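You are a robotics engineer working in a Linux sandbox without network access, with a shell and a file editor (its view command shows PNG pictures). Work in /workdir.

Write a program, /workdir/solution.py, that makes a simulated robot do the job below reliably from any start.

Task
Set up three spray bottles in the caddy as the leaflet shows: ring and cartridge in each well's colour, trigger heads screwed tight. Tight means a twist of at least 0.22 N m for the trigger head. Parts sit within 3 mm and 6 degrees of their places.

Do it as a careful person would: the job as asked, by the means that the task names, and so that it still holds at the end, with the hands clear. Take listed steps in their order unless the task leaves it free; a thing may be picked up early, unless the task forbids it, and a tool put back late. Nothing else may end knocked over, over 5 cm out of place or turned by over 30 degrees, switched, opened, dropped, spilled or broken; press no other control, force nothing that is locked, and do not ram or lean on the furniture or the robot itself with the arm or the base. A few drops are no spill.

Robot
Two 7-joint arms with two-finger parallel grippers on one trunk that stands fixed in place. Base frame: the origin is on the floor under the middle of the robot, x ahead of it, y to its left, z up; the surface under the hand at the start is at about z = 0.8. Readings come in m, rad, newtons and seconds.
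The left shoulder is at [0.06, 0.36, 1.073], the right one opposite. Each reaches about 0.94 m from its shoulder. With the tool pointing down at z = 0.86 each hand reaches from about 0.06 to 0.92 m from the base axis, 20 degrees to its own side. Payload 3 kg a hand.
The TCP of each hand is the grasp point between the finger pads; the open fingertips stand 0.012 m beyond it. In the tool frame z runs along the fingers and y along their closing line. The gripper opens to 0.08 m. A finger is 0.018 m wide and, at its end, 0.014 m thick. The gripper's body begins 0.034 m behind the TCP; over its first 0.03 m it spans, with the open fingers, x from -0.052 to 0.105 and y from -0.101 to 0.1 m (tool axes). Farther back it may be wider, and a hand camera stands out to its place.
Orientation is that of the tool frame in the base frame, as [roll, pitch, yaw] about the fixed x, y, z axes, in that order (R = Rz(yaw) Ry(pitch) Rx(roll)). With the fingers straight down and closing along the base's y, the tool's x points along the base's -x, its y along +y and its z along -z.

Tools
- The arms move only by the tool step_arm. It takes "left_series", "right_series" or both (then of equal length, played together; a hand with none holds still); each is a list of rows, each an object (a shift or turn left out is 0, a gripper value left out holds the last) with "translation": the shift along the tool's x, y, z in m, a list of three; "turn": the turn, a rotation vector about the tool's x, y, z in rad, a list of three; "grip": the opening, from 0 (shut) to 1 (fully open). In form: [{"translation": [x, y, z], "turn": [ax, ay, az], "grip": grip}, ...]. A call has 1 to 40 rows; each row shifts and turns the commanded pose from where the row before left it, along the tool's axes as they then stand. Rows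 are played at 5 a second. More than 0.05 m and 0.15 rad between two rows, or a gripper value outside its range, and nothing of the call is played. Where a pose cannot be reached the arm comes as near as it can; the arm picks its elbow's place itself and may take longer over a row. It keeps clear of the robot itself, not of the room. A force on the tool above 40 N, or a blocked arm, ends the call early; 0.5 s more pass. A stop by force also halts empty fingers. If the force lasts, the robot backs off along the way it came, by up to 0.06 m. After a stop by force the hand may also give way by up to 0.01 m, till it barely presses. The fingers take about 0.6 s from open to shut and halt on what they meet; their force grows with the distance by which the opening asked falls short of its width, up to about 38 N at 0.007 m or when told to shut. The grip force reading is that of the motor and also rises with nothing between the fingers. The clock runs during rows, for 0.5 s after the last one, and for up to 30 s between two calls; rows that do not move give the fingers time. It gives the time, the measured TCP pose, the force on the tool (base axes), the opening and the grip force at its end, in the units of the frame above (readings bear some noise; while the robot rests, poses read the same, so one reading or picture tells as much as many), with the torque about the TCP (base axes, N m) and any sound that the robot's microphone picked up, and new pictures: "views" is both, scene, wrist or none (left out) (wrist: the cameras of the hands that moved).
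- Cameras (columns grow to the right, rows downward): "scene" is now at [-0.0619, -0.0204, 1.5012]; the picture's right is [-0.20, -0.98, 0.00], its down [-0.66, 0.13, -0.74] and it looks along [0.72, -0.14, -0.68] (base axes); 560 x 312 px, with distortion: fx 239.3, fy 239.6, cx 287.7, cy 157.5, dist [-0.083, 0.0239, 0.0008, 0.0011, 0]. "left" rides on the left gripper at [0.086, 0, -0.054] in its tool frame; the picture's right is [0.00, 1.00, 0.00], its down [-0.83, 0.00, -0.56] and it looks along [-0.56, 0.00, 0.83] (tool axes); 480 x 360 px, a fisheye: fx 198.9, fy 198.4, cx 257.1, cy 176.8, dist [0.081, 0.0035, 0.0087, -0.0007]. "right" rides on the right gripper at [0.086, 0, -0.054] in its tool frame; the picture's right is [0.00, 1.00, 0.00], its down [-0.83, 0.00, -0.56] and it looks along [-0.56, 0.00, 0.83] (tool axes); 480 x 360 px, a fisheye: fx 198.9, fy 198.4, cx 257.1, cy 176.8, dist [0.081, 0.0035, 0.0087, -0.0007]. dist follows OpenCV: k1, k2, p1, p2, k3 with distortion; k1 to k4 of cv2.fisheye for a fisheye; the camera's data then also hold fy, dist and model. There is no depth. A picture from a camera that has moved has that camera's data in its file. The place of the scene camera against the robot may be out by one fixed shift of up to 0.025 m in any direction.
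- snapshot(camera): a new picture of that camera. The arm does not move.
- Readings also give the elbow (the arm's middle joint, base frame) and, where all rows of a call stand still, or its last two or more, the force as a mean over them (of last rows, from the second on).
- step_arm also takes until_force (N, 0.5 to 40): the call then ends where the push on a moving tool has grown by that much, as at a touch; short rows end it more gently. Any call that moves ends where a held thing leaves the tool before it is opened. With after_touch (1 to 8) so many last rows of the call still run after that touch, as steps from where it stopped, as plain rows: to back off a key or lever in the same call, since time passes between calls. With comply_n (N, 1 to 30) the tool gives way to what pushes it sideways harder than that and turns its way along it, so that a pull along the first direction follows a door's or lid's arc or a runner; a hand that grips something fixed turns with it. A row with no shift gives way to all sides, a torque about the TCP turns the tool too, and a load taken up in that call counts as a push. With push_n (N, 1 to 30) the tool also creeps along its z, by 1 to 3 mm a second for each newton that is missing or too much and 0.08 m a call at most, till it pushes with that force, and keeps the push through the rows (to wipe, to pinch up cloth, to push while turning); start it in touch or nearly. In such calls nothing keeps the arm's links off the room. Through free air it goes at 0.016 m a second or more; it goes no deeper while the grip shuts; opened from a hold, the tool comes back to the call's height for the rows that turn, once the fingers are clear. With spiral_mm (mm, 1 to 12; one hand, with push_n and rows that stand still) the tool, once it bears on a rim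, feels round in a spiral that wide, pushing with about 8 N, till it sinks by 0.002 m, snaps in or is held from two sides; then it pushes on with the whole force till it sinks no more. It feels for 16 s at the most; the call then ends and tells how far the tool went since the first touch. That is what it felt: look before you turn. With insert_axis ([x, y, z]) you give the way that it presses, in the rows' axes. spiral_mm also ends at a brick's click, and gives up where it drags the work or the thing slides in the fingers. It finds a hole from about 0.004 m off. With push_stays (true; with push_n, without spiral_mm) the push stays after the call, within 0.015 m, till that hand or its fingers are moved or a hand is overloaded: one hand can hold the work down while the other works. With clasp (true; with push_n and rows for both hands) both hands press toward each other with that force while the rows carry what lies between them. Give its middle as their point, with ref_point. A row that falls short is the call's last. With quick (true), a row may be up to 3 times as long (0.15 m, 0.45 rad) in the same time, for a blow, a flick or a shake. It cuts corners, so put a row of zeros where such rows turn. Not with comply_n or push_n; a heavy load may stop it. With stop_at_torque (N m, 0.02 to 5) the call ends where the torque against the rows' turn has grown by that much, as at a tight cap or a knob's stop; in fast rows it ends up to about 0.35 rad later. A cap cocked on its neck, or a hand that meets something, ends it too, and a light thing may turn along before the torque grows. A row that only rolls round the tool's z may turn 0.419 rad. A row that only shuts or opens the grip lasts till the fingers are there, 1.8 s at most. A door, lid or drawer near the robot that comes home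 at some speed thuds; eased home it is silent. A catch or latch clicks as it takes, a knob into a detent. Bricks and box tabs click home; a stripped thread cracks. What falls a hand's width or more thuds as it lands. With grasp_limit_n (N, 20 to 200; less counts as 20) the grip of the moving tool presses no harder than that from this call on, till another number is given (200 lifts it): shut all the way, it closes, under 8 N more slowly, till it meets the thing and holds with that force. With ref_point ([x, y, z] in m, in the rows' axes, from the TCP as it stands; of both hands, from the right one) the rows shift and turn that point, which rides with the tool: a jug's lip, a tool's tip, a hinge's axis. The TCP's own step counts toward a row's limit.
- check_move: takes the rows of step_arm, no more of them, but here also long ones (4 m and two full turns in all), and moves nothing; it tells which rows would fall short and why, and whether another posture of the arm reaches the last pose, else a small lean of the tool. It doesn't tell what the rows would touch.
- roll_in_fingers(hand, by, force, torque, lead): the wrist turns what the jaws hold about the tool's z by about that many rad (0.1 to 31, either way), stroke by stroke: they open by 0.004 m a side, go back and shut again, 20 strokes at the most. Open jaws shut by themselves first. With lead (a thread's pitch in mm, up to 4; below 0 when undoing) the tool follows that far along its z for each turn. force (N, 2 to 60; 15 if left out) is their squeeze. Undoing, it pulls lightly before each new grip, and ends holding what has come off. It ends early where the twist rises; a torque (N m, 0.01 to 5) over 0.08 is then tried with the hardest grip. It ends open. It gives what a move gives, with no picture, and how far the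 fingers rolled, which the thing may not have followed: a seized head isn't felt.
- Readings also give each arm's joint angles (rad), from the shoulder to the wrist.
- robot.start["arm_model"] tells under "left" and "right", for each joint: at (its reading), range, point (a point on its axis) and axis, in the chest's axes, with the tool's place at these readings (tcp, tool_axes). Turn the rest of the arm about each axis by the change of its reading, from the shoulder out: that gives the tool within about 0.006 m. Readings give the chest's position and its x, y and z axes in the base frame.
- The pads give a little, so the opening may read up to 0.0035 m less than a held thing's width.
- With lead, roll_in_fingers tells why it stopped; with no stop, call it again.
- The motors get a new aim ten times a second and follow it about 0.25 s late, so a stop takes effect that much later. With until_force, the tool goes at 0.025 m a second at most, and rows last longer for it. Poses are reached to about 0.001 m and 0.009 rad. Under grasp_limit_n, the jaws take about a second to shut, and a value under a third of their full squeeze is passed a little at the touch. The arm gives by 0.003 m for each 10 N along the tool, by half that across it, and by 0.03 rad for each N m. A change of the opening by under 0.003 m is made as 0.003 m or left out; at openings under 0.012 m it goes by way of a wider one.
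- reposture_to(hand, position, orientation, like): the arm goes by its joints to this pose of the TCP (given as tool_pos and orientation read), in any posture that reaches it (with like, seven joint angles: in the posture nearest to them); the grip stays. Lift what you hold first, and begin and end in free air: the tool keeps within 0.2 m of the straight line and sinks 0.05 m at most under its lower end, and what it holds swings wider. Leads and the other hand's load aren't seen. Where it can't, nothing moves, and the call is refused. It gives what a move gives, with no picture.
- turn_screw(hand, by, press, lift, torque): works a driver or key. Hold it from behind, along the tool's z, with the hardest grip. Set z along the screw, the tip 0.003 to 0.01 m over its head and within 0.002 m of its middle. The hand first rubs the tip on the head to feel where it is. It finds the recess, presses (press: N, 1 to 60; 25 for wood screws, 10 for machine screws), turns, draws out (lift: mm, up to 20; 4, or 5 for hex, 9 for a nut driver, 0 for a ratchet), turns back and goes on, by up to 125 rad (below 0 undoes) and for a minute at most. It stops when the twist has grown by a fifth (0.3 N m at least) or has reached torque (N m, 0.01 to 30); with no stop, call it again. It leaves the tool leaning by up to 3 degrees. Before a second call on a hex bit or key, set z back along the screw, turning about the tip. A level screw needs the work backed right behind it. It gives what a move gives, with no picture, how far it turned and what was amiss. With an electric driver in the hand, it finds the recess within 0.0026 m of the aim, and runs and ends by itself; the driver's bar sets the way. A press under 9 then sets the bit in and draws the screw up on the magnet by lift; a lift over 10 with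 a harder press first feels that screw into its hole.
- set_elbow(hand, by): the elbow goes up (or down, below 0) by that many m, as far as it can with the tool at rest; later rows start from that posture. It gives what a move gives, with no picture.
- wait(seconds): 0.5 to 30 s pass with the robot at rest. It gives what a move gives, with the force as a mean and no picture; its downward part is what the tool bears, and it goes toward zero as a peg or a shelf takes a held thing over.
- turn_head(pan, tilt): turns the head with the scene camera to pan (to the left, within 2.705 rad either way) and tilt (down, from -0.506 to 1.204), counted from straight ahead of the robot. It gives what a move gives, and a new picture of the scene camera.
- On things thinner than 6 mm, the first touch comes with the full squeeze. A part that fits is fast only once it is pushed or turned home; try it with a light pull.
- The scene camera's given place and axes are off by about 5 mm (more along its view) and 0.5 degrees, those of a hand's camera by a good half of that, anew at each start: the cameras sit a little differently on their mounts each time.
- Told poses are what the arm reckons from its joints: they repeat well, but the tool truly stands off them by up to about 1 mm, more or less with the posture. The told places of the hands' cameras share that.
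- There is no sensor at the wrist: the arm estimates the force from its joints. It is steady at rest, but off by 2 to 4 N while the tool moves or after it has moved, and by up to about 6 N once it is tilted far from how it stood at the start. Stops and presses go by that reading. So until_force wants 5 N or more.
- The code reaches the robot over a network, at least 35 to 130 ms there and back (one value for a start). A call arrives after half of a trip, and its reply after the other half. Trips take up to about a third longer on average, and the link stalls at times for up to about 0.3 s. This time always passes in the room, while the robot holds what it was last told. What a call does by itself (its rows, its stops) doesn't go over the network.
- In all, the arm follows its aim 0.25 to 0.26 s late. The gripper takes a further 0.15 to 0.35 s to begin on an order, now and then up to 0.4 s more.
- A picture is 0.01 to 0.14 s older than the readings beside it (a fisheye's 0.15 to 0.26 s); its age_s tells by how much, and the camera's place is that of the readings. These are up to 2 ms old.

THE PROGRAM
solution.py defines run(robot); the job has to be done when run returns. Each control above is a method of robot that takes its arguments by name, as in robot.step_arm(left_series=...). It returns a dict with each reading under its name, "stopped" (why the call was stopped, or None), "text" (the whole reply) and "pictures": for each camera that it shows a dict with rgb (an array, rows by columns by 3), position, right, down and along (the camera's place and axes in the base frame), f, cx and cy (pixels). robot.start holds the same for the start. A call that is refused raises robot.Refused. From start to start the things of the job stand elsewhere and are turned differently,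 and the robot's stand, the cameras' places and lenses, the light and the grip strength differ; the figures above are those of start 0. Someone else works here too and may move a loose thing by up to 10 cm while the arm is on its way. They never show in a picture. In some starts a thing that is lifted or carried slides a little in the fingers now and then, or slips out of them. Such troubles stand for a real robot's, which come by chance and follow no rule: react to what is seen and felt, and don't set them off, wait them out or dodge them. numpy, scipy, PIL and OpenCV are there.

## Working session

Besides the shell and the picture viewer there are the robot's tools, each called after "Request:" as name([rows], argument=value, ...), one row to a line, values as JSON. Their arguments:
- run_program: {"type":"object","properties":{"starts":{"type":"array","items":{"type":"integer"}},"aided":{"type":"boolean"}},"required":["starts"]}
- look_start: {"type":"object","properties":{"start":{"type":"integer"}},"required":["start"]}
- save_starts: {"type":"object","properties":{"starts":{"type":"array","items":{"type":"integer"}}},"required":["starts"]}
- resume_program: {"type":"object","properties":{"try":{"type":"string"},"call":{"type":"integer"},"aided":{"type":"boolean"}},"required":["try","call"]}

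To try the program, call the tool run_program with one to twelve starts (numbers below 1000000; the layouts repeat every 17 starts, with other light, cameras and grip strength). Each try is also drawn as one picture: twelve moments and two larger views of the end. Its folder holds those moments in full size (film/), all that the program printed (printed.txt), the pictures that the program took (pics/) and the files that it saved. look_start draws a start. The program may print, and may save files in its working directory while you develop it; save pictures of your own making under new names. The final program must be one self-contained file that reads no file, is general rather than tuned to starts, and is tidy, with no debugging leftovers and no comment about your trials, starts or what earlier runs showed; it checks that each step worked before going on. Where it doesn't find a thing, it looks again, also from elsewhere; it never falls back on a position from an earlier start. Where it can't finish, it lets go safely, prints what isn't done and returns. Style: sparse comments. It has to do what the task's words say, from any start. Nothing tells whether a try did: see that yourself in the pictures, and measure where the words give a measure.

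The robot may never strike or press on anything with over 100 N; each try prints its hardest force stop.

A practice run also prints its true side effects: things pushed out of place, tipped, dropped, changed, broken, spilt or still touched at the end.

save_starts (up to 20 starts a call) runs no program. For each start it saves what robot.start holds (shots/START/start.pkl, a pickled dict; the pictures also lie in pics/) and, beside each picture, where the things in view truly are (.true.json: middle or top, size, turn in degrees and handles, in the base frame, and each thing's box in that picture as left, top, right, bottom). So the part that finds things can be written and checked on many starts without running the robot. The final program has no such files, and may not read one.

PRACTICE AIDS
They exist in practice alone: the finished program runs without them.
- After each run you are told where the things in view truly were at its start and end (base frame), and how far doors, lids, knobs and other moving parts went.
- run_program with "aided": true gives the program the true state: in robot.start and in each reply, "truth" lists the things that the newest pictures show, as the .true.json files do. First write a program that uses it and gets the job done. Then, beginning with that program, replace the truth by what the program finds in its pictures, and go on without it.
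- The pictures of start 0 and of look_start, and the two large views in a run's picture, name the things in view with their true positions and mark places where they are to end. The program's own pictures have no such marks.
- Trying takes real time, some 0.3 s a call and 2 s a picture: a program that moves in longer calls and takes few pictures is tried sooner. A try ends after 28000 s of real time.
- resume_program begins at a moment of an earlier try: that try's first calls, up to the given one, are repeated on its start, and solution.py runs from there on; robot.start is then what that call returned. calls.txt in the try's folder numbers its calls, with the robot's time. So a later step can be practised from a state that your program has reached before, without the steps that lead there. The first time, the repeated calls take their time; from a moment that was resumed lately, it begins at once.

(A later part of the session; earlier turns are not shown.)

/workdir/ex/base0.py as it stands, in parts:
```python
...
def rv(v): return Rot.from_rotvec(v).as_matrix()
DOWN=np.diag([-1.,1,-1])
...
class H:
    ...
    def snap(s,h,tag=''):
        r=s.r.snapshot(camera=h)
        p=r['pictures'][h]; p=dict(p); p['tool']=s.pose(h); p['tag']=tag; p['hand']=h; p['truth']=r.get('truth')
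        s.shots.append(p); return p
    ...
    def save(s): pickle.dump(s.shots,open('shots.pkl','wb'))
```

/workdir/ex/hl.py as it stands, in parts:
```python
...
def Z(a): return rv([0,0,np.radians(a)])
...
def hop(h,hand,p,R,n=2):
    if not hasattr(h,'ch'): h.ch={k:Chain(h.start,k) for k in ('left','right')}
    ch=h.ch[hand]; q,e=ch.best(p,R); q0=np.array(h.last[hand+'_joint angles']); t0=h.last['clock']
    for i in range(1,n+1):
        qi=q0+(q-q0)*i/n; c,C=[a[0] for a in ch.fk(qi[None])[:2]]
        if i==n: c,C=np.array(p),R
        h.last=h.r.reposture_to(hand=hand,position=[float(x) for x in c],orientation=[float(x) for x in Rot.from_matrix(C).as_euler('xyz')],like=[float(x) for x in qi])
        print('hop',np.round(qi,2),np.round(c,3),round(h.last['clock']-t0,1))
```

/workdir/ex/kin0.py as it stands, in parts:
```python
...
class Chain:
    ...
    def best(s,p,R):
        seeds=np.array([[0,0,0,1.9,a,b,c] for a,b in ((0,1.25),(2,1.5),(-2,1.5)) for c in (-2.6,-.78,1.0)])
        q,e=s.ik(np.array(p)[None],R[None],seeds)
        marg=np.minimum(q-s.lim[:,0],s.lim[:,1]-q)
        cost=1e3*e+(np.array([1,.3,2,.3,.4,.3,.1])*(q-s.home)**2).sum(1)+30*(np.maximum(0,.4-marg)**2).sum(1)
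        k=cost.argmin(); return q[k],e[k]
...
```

Request:
resume_program(try="011_start14", call=123, aided=true)

```text
start 14: the program ran to its end; ended at 235 s after 44 calls; force stops 1, the hardest at 51 N; side effects: none; picture: runs/017_start14/film.png
truly, at the start (base frame, m): square bottle middle [0.416, -0.118, 0.87], turned 83.0 degrees; red code ring middle [0.526, -0.458, 0.818], turned 45.0 degrees; red refill cartridge middle [0.419, -0.332, 0.836], turned 67.0 degrees; square bottle middle [0.452, 0.271, 0.825], turned -179.0 degrees; blue code ring middle [0.626, -0.541, 0.818], turned 53.0 degrees; blue refill cartridge middle [0.69, -0.468, 0.836], turned -82.0 degrees; square bottle middle [0.478, 0.089, 0.87], turned -39.0 degrees; green code ring middle [0.436, -0.225, 0.818], turned 171.0 degrees; green refill cartridge middle [0.641, -0.234, 0.836], turned 0.0 degrees; trigger head middle [0.724, -0.276, 0.824], turned -13.0 degrees; trigger head middle [0.611, 0.08, 0.836], turned 161.0 degrees; trigger head middle [0.609, -0.113, 0.836], turned 84.0 degrees; bottle caddy middle [0.535, -0.18, 0.833], turned -90.0 degrees; bottle caddy leaflet middle [0.572, 0.481, 0.933], turned -88.0 degrees; bottle caddy board middle [0.57, -0.18, 0.863], turned -90.0 degrees
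truly, at the end (base frame, m): square bottle middle [0.535, -0.075, 0.874], turned 78.0 degrees; red code ring middle [0.535, -0.075, 0.908], turned 25.0 degrees; red refill cartridge middle [0.536, -0.075, 0.911], turned 43.0 degrees; square bottle middle [0.452, 0.271, 0.825], turned -179.0 degrees; blue code ring middle [0.626, -0.541, 0.818], turned 53.0 degrees; blue refill cartridge middle [0.69, -0.468, 0.836], turned -82.0 degrees; square bottle middle [0.524, -0.174, 0.874], turned -96.0 degrees; green code ring middle [0.436, -0.225, 0.818], turned 171.0 degrees; green refill cartridge middle [0.641, -0.234, 0.836], turned 0.0 degrees; trigger head middle [0.724, -0.276, 0.824], turned -13.0 degrees; trigger head middle [0.547, -0.07, 0.904], turned 113.0 degrees; trigger head middle [0.609, -0.113, 0.836], turned 83.0 degrees; bottle caddy middle [0.524, -0.174, 0.833], turned -96.0 degrees; bottle caddy board middle [0.57, -0.18, 0.863], turned -90.0 degrees; sponge middle [0.841, -0.261, 0.816]; blue-topped spray bottle middle [0.921, 0.019, 0.911], turned -97.0 degrees
truly, parts that move: blue nozzle turns from 0 (shut) to 90 (open) degrees: 0 at the start, 0 to 0 on the way, 0 at the end
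.6, -0.5, 2.6] T [0.05, -0.29, -0.04] w 0.0184 26.8 t 157.6 ['stops so far: 1, the hardest at 51 N', "stopped in row 3 (right hand): the force on the tool changed by as much as was asked; the commanded pose now lies on the row's line, as far along as the tool got"]
[-45.0, 0.934, 1, 90.0, -90.0]
j7 1.977 [0.5369, -0.0775, 1.029] 1.0 -0.05 0.0184  []
total 308 [9.0, 0.879, 1, 90.0, -90.0]
j7 -1.138 [0.5376, -0.0758, 0.9711] -0.6 0.02 0.0217  []
[17.0, 0.831, 2, 88.0, -90.0]
j7 1.925 [0.5382, -0.0777, 0.9695] 10.9 0.0 0.0217  []
total 483 [-163.0, 0.828, 2, 90.0, -90.0]
j7 -1.201 [0.5379, -0.0761, 0.9652] -0.7 -0.09 0.0219  []
[-162.0, 0.829, 2, 90.0, -90.0]
j7 1.576 [0.5386, -0.0779, 0.9629] 9.4 0.01 0.022  []
total 642 [37.0, 0.827, 2, 90.0, -90.0]
j7 1.943 [0.5384, -0.077, 0.963] 10.7 0.01 0.0219  []
total 663 [16.0, 0.827, 3, 90.0, -90.0]
j7 -1.182 [0.5379, -0.0761, 0.9653] -1.0 0.05 0.0219  []
[17.0, 0.827, 1, 91.0, -90.0]
j7 1.593 [0.5383, -0.0775, 0.9629] 9.4 0.03 0.0219  []
total 822 [-144.0, 0.825, 1, 90.0, -90.0]
j7 1.948 [0.5381, -0.0763, 0.9625] 6.4 0.14 0.022  []
total 843 [-164.0, 0.825, 2, 90.0, -90.0]
j7 -1.175 [0.5373, -0.0764, 0.9665] -0.2 0.06 0.0215  []
[-164.0, 0.826, 1, 90.0, -90.0]
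j7 0.182 [0.5377, -0.0768, 0.9653] 1.9 0.01 0.0217 stopped in row 22 (right hand): the torque grew by the amoun []
total 920 [120.0, 0.825, 1, 84.0, -92.0]
j7 0.237 [0.5374, -0.0764, 0.9654] -0.2 0.19 0.0219 stopped in row 3 (right hand): the torque grew by the amount []
total 924 [118.0, 0.825, 1, 83.0, -92.0]
j7 0.265 [0.5373, -0.0762, 0.9654] -0.2 0.1 0.0219 stopped in row 2 (right hand): the torque grew by the amount []
total 925 [117.0, 0.825, 0, 82.0, -92.0]
j7 0.283 [0.5365, -0.0753, 0.9655] 0.7 0.1 0.0219 stopped in row 2 (right hand): the torque grew by the amount []
total 926 [116.0, 0.825, 0, 81.0, -94.0]
j7 0.309 [0.5365, -0.0751, 0.9653] 1.5 0.17 0.0219 stopped in row 2 (right hand): the torque grew by the amount []
total 928 [114.0, 0.825, 0, 80.0, -94.0]
j7 0.314 [0.5365, -0.0747, 0.9655] 0.4 0.06 0.0219 stopped in row 2 (right hand): the torque grew by the amount []
total 928 [114.0, 0.825, 0, 80.0, -96.0]
j7 0.337 [0.537, -0.0742, 0.9644] 8.5 0.14 0.0219  []
[113.0, 0.824, 0, 78.0, -96.0]
j7 0.360 [0.5367, -0.0741, 0.9644] 9.7 0.46 0.0219  []
[112.0, 0.824, 0, 78.0, -96.0]
j7 0.382 [0.5368, -0.074, 0.9643] 9.7 0.7 0.022  []
[112.0, 0.824, 0, 77.0, -96.0]
j7 0.382 [0.5363, -0.0742, 0.9651] -1.4 -0.12 0.0401  []
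[113.0, 0.826, 0, 78.0, -96.0]
```

```bash
cd /workdir; cat runs/017_start14/printed.txt | cut -c1-200
```

```text
j7 -3.393 [0.5353, -0.079, 1.1104] -1.9 -0.23 0.0184  []
shift [0.5367, -0.0771, 1.0838] F [0.3, 0.7, 4.4] T [-0.02, -0.41, -0.06] w 0.0184 26.9 t 156.3 ['stops so far: 1, the hardest at 51 N', 'stopped in row 7 (right hand): the force on the tool passed it
shift [0.5373, -0.077, 1.084] F [0.6, -0.5, 2.6] T [0.05, -0.29, -0.04] w 0.0184 26.8 t 157.6 ['stops so far: 1, the hardest at 51 N', "stopped in row 3 (right hand): the force on the tool changed by 
[-45.0, 0.934, 1, 90.0, -90.0]
j7 1.977 [0.5369, -0.0775, 1.029] 1.0 -0.05 0.0184  []
total 308 [9.0, 0.879, 1, 90.0, -90.0]
j7 -1.138 [0.5376, -0.0758, 0.9711] -0.6 0.02 0.0217  []
[17.0, 0.831, 2, 88.0, -90.0]
j7 1.925 [0.5382, -0.0777, 0.9695] 10.9 0.0 0.0217  []
total 483 [-163.0, 0.828, 2, 90.0, -90.0]
j7 -1.201 [0.5379, -0.0761, 0.9652] -0.7 -0.09 0.0219  []
[-162.0, 0.829, 2, 90.0, -90.0]
j7 1.576 [0.5386, -0.0779, 0.9629] 9.4 0.01 0.022  []
total 642 [37.0, 0.827, 2, 90.0, -90.0]
j7 1.943 [0.5384, -0.077, 0.963] 10.7 0.01 0.0219  []
total 663 [16.0, 0.827, 3, 90.0, -90.0]
j7 -1.182 [0.5379, -0.0761, 0.9653] -1.0 0.05 0.0219  []
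[17.0, 0.827, 1, 91.0, -90.0]
j7 1.593 [0.5383, -0.0775, 0.9629] 9.4 0.03 0.0219  []
total 822 [-144.0, 0.825, 1, 90.0, -90.0]
j7 1.948 [0.5381, -0.0763, 0.9625] 6.4 0.14 0.022  []
total 843 [-164.0, 0.825, 2, 90.0, -90.0]
j7 -1.175 [0.5373, -0.0764, 0.9665] -0.2 0.06 0.0215  []
[-164.0, 0.826, 1, 90.0, -90.0]
j7 0.182 [0.5377, -0.0768, 0.9653] 1.9 0.01 0.0217 stopped in row 22 (right hand): the torque grew by the amoun []
total 920 [120.0, 0.825, 1, 84.0, -92.0]
j7 0.237 [0.5374, -0.0764, 0.9654] -0.2 0.19 0.0219 stopped in row 3 (right hand): the torque grew by the amount []
total 924 [118.0, 0.825, 1, 83.0, -92.0]
j7 0.265 [0.5373, -0.0762, 0.9654] -0.2 0.1 0.0219 stopped in row 2 (right hand): the torque grew by the amount []
total 925 [117.0, 0.825, 0, 82.0, -92.0]
j7 0.283 [0.5365, -0.0753, 0.9655] 0.7 0.1 0.0219 stopped in row 2 (right hand): the torque grew by the amount []
total 926 [116.0, 0.825, 0, 81.0, -94.0]
j7 0.309 [0.5365, -0.0751, 0.9653] 1.5 0.17 0.0219 stopped in row 2 (right hand): the torque grew by the amount []
total 928 [114.0, 0.825, 0, 80.0, -94.0]
j7 0.314 [0.5365, -0.0747, 0.9655] 0.4 0.06 0.0219 stopped in row 2 (right hand): the torque grew by the amount []
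total 928 [114.0, 0.825, 0, 80.0, -96.0]
j7 0.337 [0.537, -0.0742, 0.9644] 8.5 0.14 0.0219  []
[113.0, 0.824, 0, 78.0, -96.0]
j7 0.360 [0.5367, -0.0741, 0.9644] 9.7 0.46 0.0219  []
[112.0, 0.824, 0, 78.0, -96.0]
j7 0.382 [0.5368, -0.074, 0.9643] 9.7 0.7 0.022  []
[112.0, 0.824, 0, 77.0, -96.0]
j7 0.382 [0.5363, -0.0742, 0.9651] -1.4 -0.12 0.0401  []
[113.0, 0.826, 0, 78.0, -96.0]
```

```bash
cd /workdir
python3 - <<'EOF'
import pickle
for s in range(17):
    d=pickle.load(open(f'/workdir/shots/{s}/start.pkl','rb'))
    print(s,d['left_tool_pos'],d['left_orientation'][2],d['right_tool_pos'],d['right_orientation'][2],d['head pan, tilt'],d['chest position'])
print(d.keys()); print({k:(v if k!='rgb' else v.shape) for k,v in d['pictures']['right'].items()})
EOF
cat > ex/e14.py <<'EOF'
def run(robot):
    h=H(robot); h.ch={k:Chain(h.start,k) for k in ('left','right')}
    B=np.array([t for t in robot.start['truth'] if t['name']=='bottle caddy'][0]['centre'])*[1,1,0]+[.035,0,0]
    def view(hand,p,yaw,tag):
        for lean in (0,10,20,30):
            sh=np.array([0.06,0.36 if hand=='left' else -0.36,0]); d=(p-sh)*[1,1,0]; d/=np.linalg.norm(d)
            R=rv(np.cross(d,[0,0,1])*np.radians(lean))@Z(yaw)@DOWN
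            q,e=h.ch[hand].best(p,R)
            if e<1e-3: break
        q0=np.array(h.last[hand+'_joint angles']); n=int(np.ceil(abs(q-q0).max()/2.2))
        hop(h,hand,p,R,n)
        h.last=robot.wait(seconds=0.5)
        if tag: h.snap(hand,tag)
    view('left',np.array([0.3,0.45,1.25]),0,None)
    view('right',np.array([0.58,-0.18,1.22]),0,'over')
    for x,y,yaw in ((0.02,0,180),(0,-.22,90),(-.05,0,0),(-.03,-.30,0),(0,-.12,-90)):
        view('right',B+[x,y,1.06],yaw,'R')
    view('right',np.array([0.3,-0.45,1.25]),0,None)
    for x,y,z,yaw in ((-.02,.2,1.10,90),(-.06,.28,1.12,0),(-.02,.2,1.10,-90),(-.08,.06,1.06,-20)):
        view('left',B+[x,y,z],yaw,'L')
    h.save()
EOF
sed -i "s/        print('hop',np.round(qi,2)/        if 0: print('hop',np.round(qi,2)/" ex/hl.py
cat ex/base0.py ex/kin0.py ex/hl.py ex/e14.py > solution.py
```

```text
0 [0.5793, 0.3844, 1.1443] 3.141 [0.6673, -0.161, 1.1377] -3.141 [-0.197, 0.744] [-0.0002, -0.0, 1.073]
1 [0.5665, 0.1858, 1.1151] 3.141 [0.5221, -0.2337, 1.0847] 3.141 [-0.199, 0.792] [0.0, 0.0001, 1.0731]
2 [0.5226, 0.2174, 1.1422] -3.142 [0.5532, -0.3197, 1.1452] 3.142 [-0.283, 0.761] [-0.0, 0.0, 1.0729]
3 [0.557, 0.191, 1.172] -3.141 [0.4785, -0.299, 1.156] -3.141 [-0.227, 0.766] [-0.0, 0.0002, 1.0731]
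4 [0.525, 0.2358, 1.1557] -3.141 [0.5565, -0.2596, 1.1581] 3.141 [-0.157, 0.724] [-0.0002, 0.0001, 1.0729]
5 [0.6054, 0.1805, 1.1174] -3.141 [0.5584, -0.2494, 1.1474] 3.14 [-0.326, 0.794] [-0.0001, -0.0001, 1.0729]
6 [0.5865, 0.1899, 1.1346] 3.14 [0.5037, -0.2748, 1.0715] 3.141 [-0.279, 0.813] [0.0001, -0.0, 1.073]
7 [0.5947, 0.1553, 1.1405] -3.141 [0.4965, -0.3639, 1.0641] 3.141 [-0.339, 0.764] [0.0001, 0.0001, 1.073]
8 [0.5762, 0.3754, 1.1203] 3.138 [0.6725, -0.1168, 1.1291] -3.14 [-0.127, 0.801] [-0.0, 0.0, 1.073]
9 [0.5366, 0.2197, 1.1427] 3.14 [0.5614, -0.2473, 1.109] 3.141 [-0.129, 0.799] [0.0001, -0.0001, 1.0729]
10 [0.4641, 0.2382, 1.0806] -3.141 [0.5135, -0.2525, 1.1451] 3.141 [-0.162, 0.749] [-0.0, -0.0001, 1.0729]
11 [0.6023, 0.1752, 1.1602] 3.141 [0.5351, -0.3023, 1.1547] -3.142 [-0.262, 0.749] [-0.0, 0.0, 1.0732]
12 [0.6519, 0.1902, 1.1613] 3.14 [0.5861, -0.3325, 1.1022] 3.142 [-0.304, 0.817] [-0.0002, 0.0002, 1.0729]
13 [0.4953, 0.2215, 1.1636] 3.142 [0.4842, -0.2656, 1.1042] -3.141 [-0.223, 0.824] [-0.0001, 0.0003, 1.073]
14 [0.4489, 0.1848, 1.0655] -3.14 [0.4654, -0.2793, 1.1441] -3.142 [-0.145, 0.827] [0.0, -0.0002, 1.073]
15 [0.6523, 0.0923, 1.1649] 3.14 [0.4752, -0.2944, 1.114] 3.141 [-0.227, 0.763] [0.0001, 0.0001, 1.073]
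16 [0.594, 0.2581, 1.0637] -3.142 [0.547, -0.2852, 1.0909] 3.141 [-0.133, 0.798] [-0.0, 0.0, 1.0729]
dict_keys(['stopped', 'text', 'clock', 'left_tool_pos', 'left_orientation', 'left_wrist_force', 'left_torque', 'left_gripper_width', 'left_grip_force', 'left_joint angles', 'left_elbow', 'right_tool_pos', 'right_orientation', 'right_wrist_force', 'right_torque', 'right_gripper_width', 'right_grip_force', 'right_joint angles', 'right_elbow', 'chest position', 'chest axes', 'head pan, tilt', 'pictures', 'arm_model'])
{'position': array([ 0.4595, -0.2852,  1.1437]), 'right': array([3.e-04, 1.e+00, 1.e-04]), 'down': array([ 8.266e-01, -3.000e-04,  5.628e-01]), 'along': array([ 5.628e-01, -1.000e-04, -8.266e-01]), 'f': 198.9, 'cx': 257.1, 'cy': 176.8, 'fy': 198.4, 'dist': array([ 0.081 ,  0.0035,  0.0087, -0.0007]), 'model': 'fisheye', 'age_s': 0.207, 'rgb': (360, 480, 3)}
```

Request:
run_program(starts=[0,1,7,14], aided=true)

```text
start 0: the program ran to its end; ended at 57 s after 36 calls; force stops 0; side effects: none; picture: runs/018_start0/film.png
truly, at the start (base frame, m): square bottle middle [0.708, 0.218, 0.87], turned 151.0 degrees; red code ring middle [0.638, -0.525, 0.816], turned -102.0 degrees; red refill cartridge middle [0.762, -0.319, 0.836], turned 104.0 degrees; square bottle middle [0.782, 0.032, 0.87], turned -8.0 degrees; blue code ring middle [0.846, -0.381, 0.818], turned -4.0 degrees; blue refill cartridge middle [0.782, -0.368, 0.836], turned 179.0 degrees; square bottle middle [0.828, 0.172, 0.87], turned -155.0 degrees; green code ring middle [0.748, -0.507, 0.818], turned 48.0 degrees; green refill cartridge middle [0.564, -0.09, 0.836], turned 172.0 degrees; trigger head middle [0.872, 0.093, 0.836], turned -99.0 degrees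; trigger head middle [0.583, -0.27, 0.836], turned 68.0 degrees; trigger head middle [0.819, -0.186, 0.836], turned 145.0 degrees; bottle caddy middle [0.685, -0.13, 0.833], turned -90.0 degrees; bottle caddy leaflet middle [0.709, 0.513, 0.933], turned -77.0 degrees; bottle caddy board middle [0.72, -0.13, 0.863], turned -90.0 degrees
truly, at the end (base frame, m): square bottle middle [0.708, 0.218, 0.87], turned 151.0 degrees; red code ring middle [0.638, -0.525, 0.816], turned -102.0 degrees; red refill cartridge middle [0.762, -0.319, 0.836], turned 104.0 degrees; square bottle middle [0.782, 0.032, 0.87], turned -8.0 degrees; blue code ring middle [0.846, -0.381, 0.818], turned -4.0 degrees; blue refill cartridge middle [0.782, -0.368, 0.836], turned 179.0 degrees; square bottle middle [0.828, 0.172, 0.87], turned -155.0 degrees; green code ring middle [0.748, -0.507, 0.818], turned 48.0 degrees; green refill cartridge middle [0.564, -0.09, 0.836], turned 172.0 degrees; trigger head middle [0.872, 0.093, 0.836], turned -99.0 degrees; trigger head middle [0.583, -0.27, 0.836], turned 68.0 degrees; trigger head middle [0.819, -0.186, 0.836], turned 145.0 degrees; bottle caddy middle [0.685, -0.13, 0.833], turned -90.0 degrees; bottle caddy board middle [0.72, -0.13, 0.863], turned -90.0 degrees; sponge middle [0.99, -0.21, 0.816]
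truly, parts that move: blue trigger turns from 0 (shut) to 30 (open) degrees: -0 at the start, -0 to -0 on the way, -0 at the end

start 1: the program ran to its end; ended at 53 s after 36 calls; force stops 0; side effects: none; picture: runs/018_start1/film.png
truly, at the start (base frame, m): square bottle middle [0.661, 0.183, 0.865], turned 97.0 degrees; red code ring middle [0.778, -0.568, 0.818], turned -105.0 degrees; red refill cartridge middle [0.814, -0.384, 0.836], turned -102.0 degrees; square bottle middle [0.561, 0.135, 0.87], turned -84.0 degrees; blue code ring middle [0.505, -0.597, 0.817], turned 84.0 degrees; blue refill cartridge middle [0.565, -0.595, 0.836], turned 144.0 degrees; square bottle middle [0.535, -0.111, 0.87], turned 155.0 degrees; green code ring middle [0.751, -0.437, 0.818], turned -136.0 degrees; green refill cartridge middle [0.539, -0.44, 0.836], turned 57.0 degrees; trigger head middle [0.708, 0.032, 0.836], turned 84.0 degrees; trigger head middle [0.762, -0.263, 0.836], turned -127.0 degrees; trigger head middle [0.518, -0.339, 0.836], turned 39.0 degrees; bottle caddy middle [0.635, -0.23, 0.833], turned -90.0 degrees; bottle caddy board middle [0.67, -0.23, 0.863], turned -90.0 degrees; bottle caddy leaflet middle [0.698, 0.424, 0.933], turned -90.0 degrees
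truly, at the end (base frame, m): square bottle middle [0.661, 0.183, 0.865], turned 97.0 degrees; red code ring middle [0.778, -0.568, 0.818], turned -105.0 degrees; red refill cartridge middle [0.814, -0.384, 0.836], turned -102.0 degrees; square bottle middle [0.561, 0.135, 0.87], turned -84.0 degrees; blue code ring middle [0.505, -0.597, 0.817], turned 84.0 degrees; blue refill cartridge middle [0.565, -0.595, 0.836], turned 144.0 degrees; square bottle middle [0.535, -0.111, 0.87], turned 155.0 degrees; green code ring middle [0.751, -0.437, 0.818], turned -136.0 degrees; green refill cartridge middle [0.539, -0.44, 0.836], turned 57.0 degrees; trigger head middle [0.708, 0.032, 0.836], turned 84.0 degrees; trigger head middle [0.762, -0.263, 0.836], turned -127.0 degrees; trigger head middle [0.518, -0.339, 0.836], turned 39.0 degrees; bottle caddy middle [0.635, -0.23, 0.833], turned -90.0 degrees; bottle caddy board middle [0.67, -0.23, 0.863], turned -90.0 degrees; sponge middle [0.94, -0.31, 0.816]
truly, parts that move: blue trigger turns from 0 (shut) to 30 (open) degrees: -0 at the start, -0 to -0 on the way, -0 at the end; blue nozzle turns from 0 (shut) to 90 (open) degrees: 0 at the start, 0 to 0 on the way, 0 at the end

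start 7: the program ran to its end; ended at 59 s after 37 calls; force stops 0; side effects: none; picture: runs/018_start7/film.png
truly, at the start (base frame, m): square bottle middle [0.652, 0.059, 0.87], turned 98.0 degrees; red code ring middle [0.454, -0.319, 0.816], turned 11.0 degrees; red refill cartridge middle [0.485, -0.59, 0.836], turned -49.0 degrees; square bottle middle [0.534, 0.079, 0.87], turned -120.0 degrees; blue code ring middle [0.774, -0.553, 0.818], turned -162.0 degrees; blue refill cartridge middle [0.723, -0.482, 0.836], turned -151.0 degrees; square bottle middle [0.763, -0.212, 0.87], turned 104.0 degrees; green code ring middle [0.614, -0.657, 0.818], turned -77.0 degrees; green refill cartridge middle [0.718, -0.698, 0.812], turned -171.0 degrees; trigger head middle [0.474, -0.236, 0.836], turned 70.0 degrees; trigger head middle [0.702, -0.314, 0.836], turned -82.0 degrees; trigger head middle [0.78, -0.413, 0.836], turned -100.0 degrees; bottle caddy middle [0.585, -0.28, 0.833], turned -90.0 degrees; bottle caddy board middle [0.62, -0.28, 0.863], turned -90.0 degrees; bottle caddy leaflet middle [0.629, 0.345, 0.933], turned -89.0 degrees; measuring jug middle [0.925, 0.1, 0.872], turned 110.0 degrees
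truly, at the end (base frame, m): square bottle middle [0.652, 0.059, 0.87], turned 98.0 degrees; red code ring middle [0.454, -0.319, 0.816], turned 11.0 degrees; red refill cartridge middle [0.485, -0.59, 0.836], turned -49.0 degrees; square bottle middle [0.534, 0.079, 0.87], turned -120.0 degrees; blue code ring middle [0.774, -0.553, 0.818], turned -162.0 degrees; blue refill cartridge middle [0.723, -0.482, 0.836], turned -151.0 degrees; square bottle middle [0.763, -0.212, 0.87], turned 104.0 degrees; green code ring middle [0.614, -0.657, 0.818], turned -77.0 degrees; green refill cartridge middle [0.718, -0.698, 0.812], turned -171.0 degrees; trigger head middle [0.474, -0.236, 0.836], turned 70.0 degrees; trigger head middle [0.702, -0.314, 0.836], turned -82.0 degrees; trigger head middle [0.78, -0.413, 0.836], turned -100.0 degrees; bottle caddy middle [0.585, -0.28, 0.833], turned -90.0 degrees; bottle caddy board middle [0.62, -0.28, 0.863], turned -90.0 degrees; sponge middle [0.89, -0.36, 0.816]
truly, parts that move: blue nozzle turns from 0 (shut) to 90 (open) degrees: 0 at the start, 0 to 0 on the way, 0 at the end; blue trigger turns from 0 (shut) to 30 (open) degrees: -0 at the start, -0 to -0 on the way, -0 at the end

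start 14: the program ran to its end; ended at 54 s after 36 calls; force stops 0; side effects: none; picture: runs/018_start14/film.png
truly, at the start (base frame, m): square bottle middle [0.416, -0.118, 0.87], turned 83.0 degrees; red code ring middle [0.526, -0.458, 0.818], turned 45.0 degrees; red refill cartridge middle [0.419, -0.332, 0.836], turned 67.0 degrees; square bottle middle [0.452, 0.271, 0.825], turned -179.0 degrees; blue code ring middle [0.626, -0.541, 0.818], turned 53.0 degrees; blue refill cartridge middle [0.69, -0.468, 0.836], turned -82.0 degrees; square bottle middle [0.478, 0.089, 0.87], turned -39.0 degrees; green code ring middle [0.436, -0.225, 0.818], turned 171.0 degrees; green refill cartridge middle [0.641, -0.234, 0.836], turned 0.0 degrees; trigger head middle [0.724, -0.276, 0.824], turned -13.0 degrees; trigger head middle [0.611, 0.08, 0.836], turned 161.0 degrees; trigger head middle [0.609, -0.113, 0.836], turned 84.0 degrees; bottle caddy middle [0.535, -0.18, 0.833], turned -90.0 degrees; bottle caddy leaflet middle [0.572, 0.481, 0.933], turned -88.0 degrees; bottle caddy board middle [0.57, -0.18, 0.863], turned -90.0 degrees
truly, at the end (base frame, m): square bottle middle [0.416, -0.118, 0.87], turned 83.0 degrees; red code ring middle [0.526, -0.458, 0.818], turned 45.0 degrees; red refill cartridge middle [0.419, -0.332, 0.836], turned 67.0 degrees; square bottle middle [0.452, 0.271, 0.825], turned -179.0 degrees; blue code ring middle [0.626, -0.541, 0.818], turned 53.0 degrees; blue refill cartridge middle [0.69, -0.468, 0.836], turned -82.0 degrees; square bottle middle [0.478, 0.089, 0.87], turned -39.0 degrees; green code ring middle [0.436, -0.225, 0.818], turned 171.0 degrees; green refill cartridge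 middle [0.641, -0.234, 0.836], turned 0.0 degrees; trigger head middle [0.724, -0.276, 0.824], turned -13.0 degrees; trigger head middle [0.611, 0.08, 0.836], turned 161.0 degrees; trigger head middle [0.609, -0.113, 0.836], turned 84.0 degrees; bottle caddy middle [0.535, -0.18, 0.833], turned -90.0 degrees; bottle caddy board middle [0.57, -0.18, 0.863], turned -90.0 degrees
truly, parts that move: blue trigger turns from 0 (shut) to 30 (open) degrees: -0 at the start, -0 to -0 on the way, -0 at the end; blue nozzle turns from 0 (shut) to 90 (open) degrees: 0 at the start, 0 to 0 on the way, 0 at the end
```

```bash
cd /workdir; ls -la --time-style=full-iso runs/*/shots.pkl | tail -4
```

```text
-rw-r--r-- 1 agent agent  5213838 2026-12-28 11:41:10.076179468 +0000 runs/018_start0/shots.pkl
-rw-r--r-- 1 agent agent  5213837 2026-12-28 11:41:09.516179448 +0000 runs/018_start1/shots.pkl
-rw-r--r-- 1 agent agent  5213752 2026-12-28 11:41:11.752179526 +0000 runs/018_start14/shots.pkl
-rw-r--r-- 1 agent agent  5213867 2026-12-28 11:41:14.516179621 +0000 runs/018_start7/shots.pkl
```

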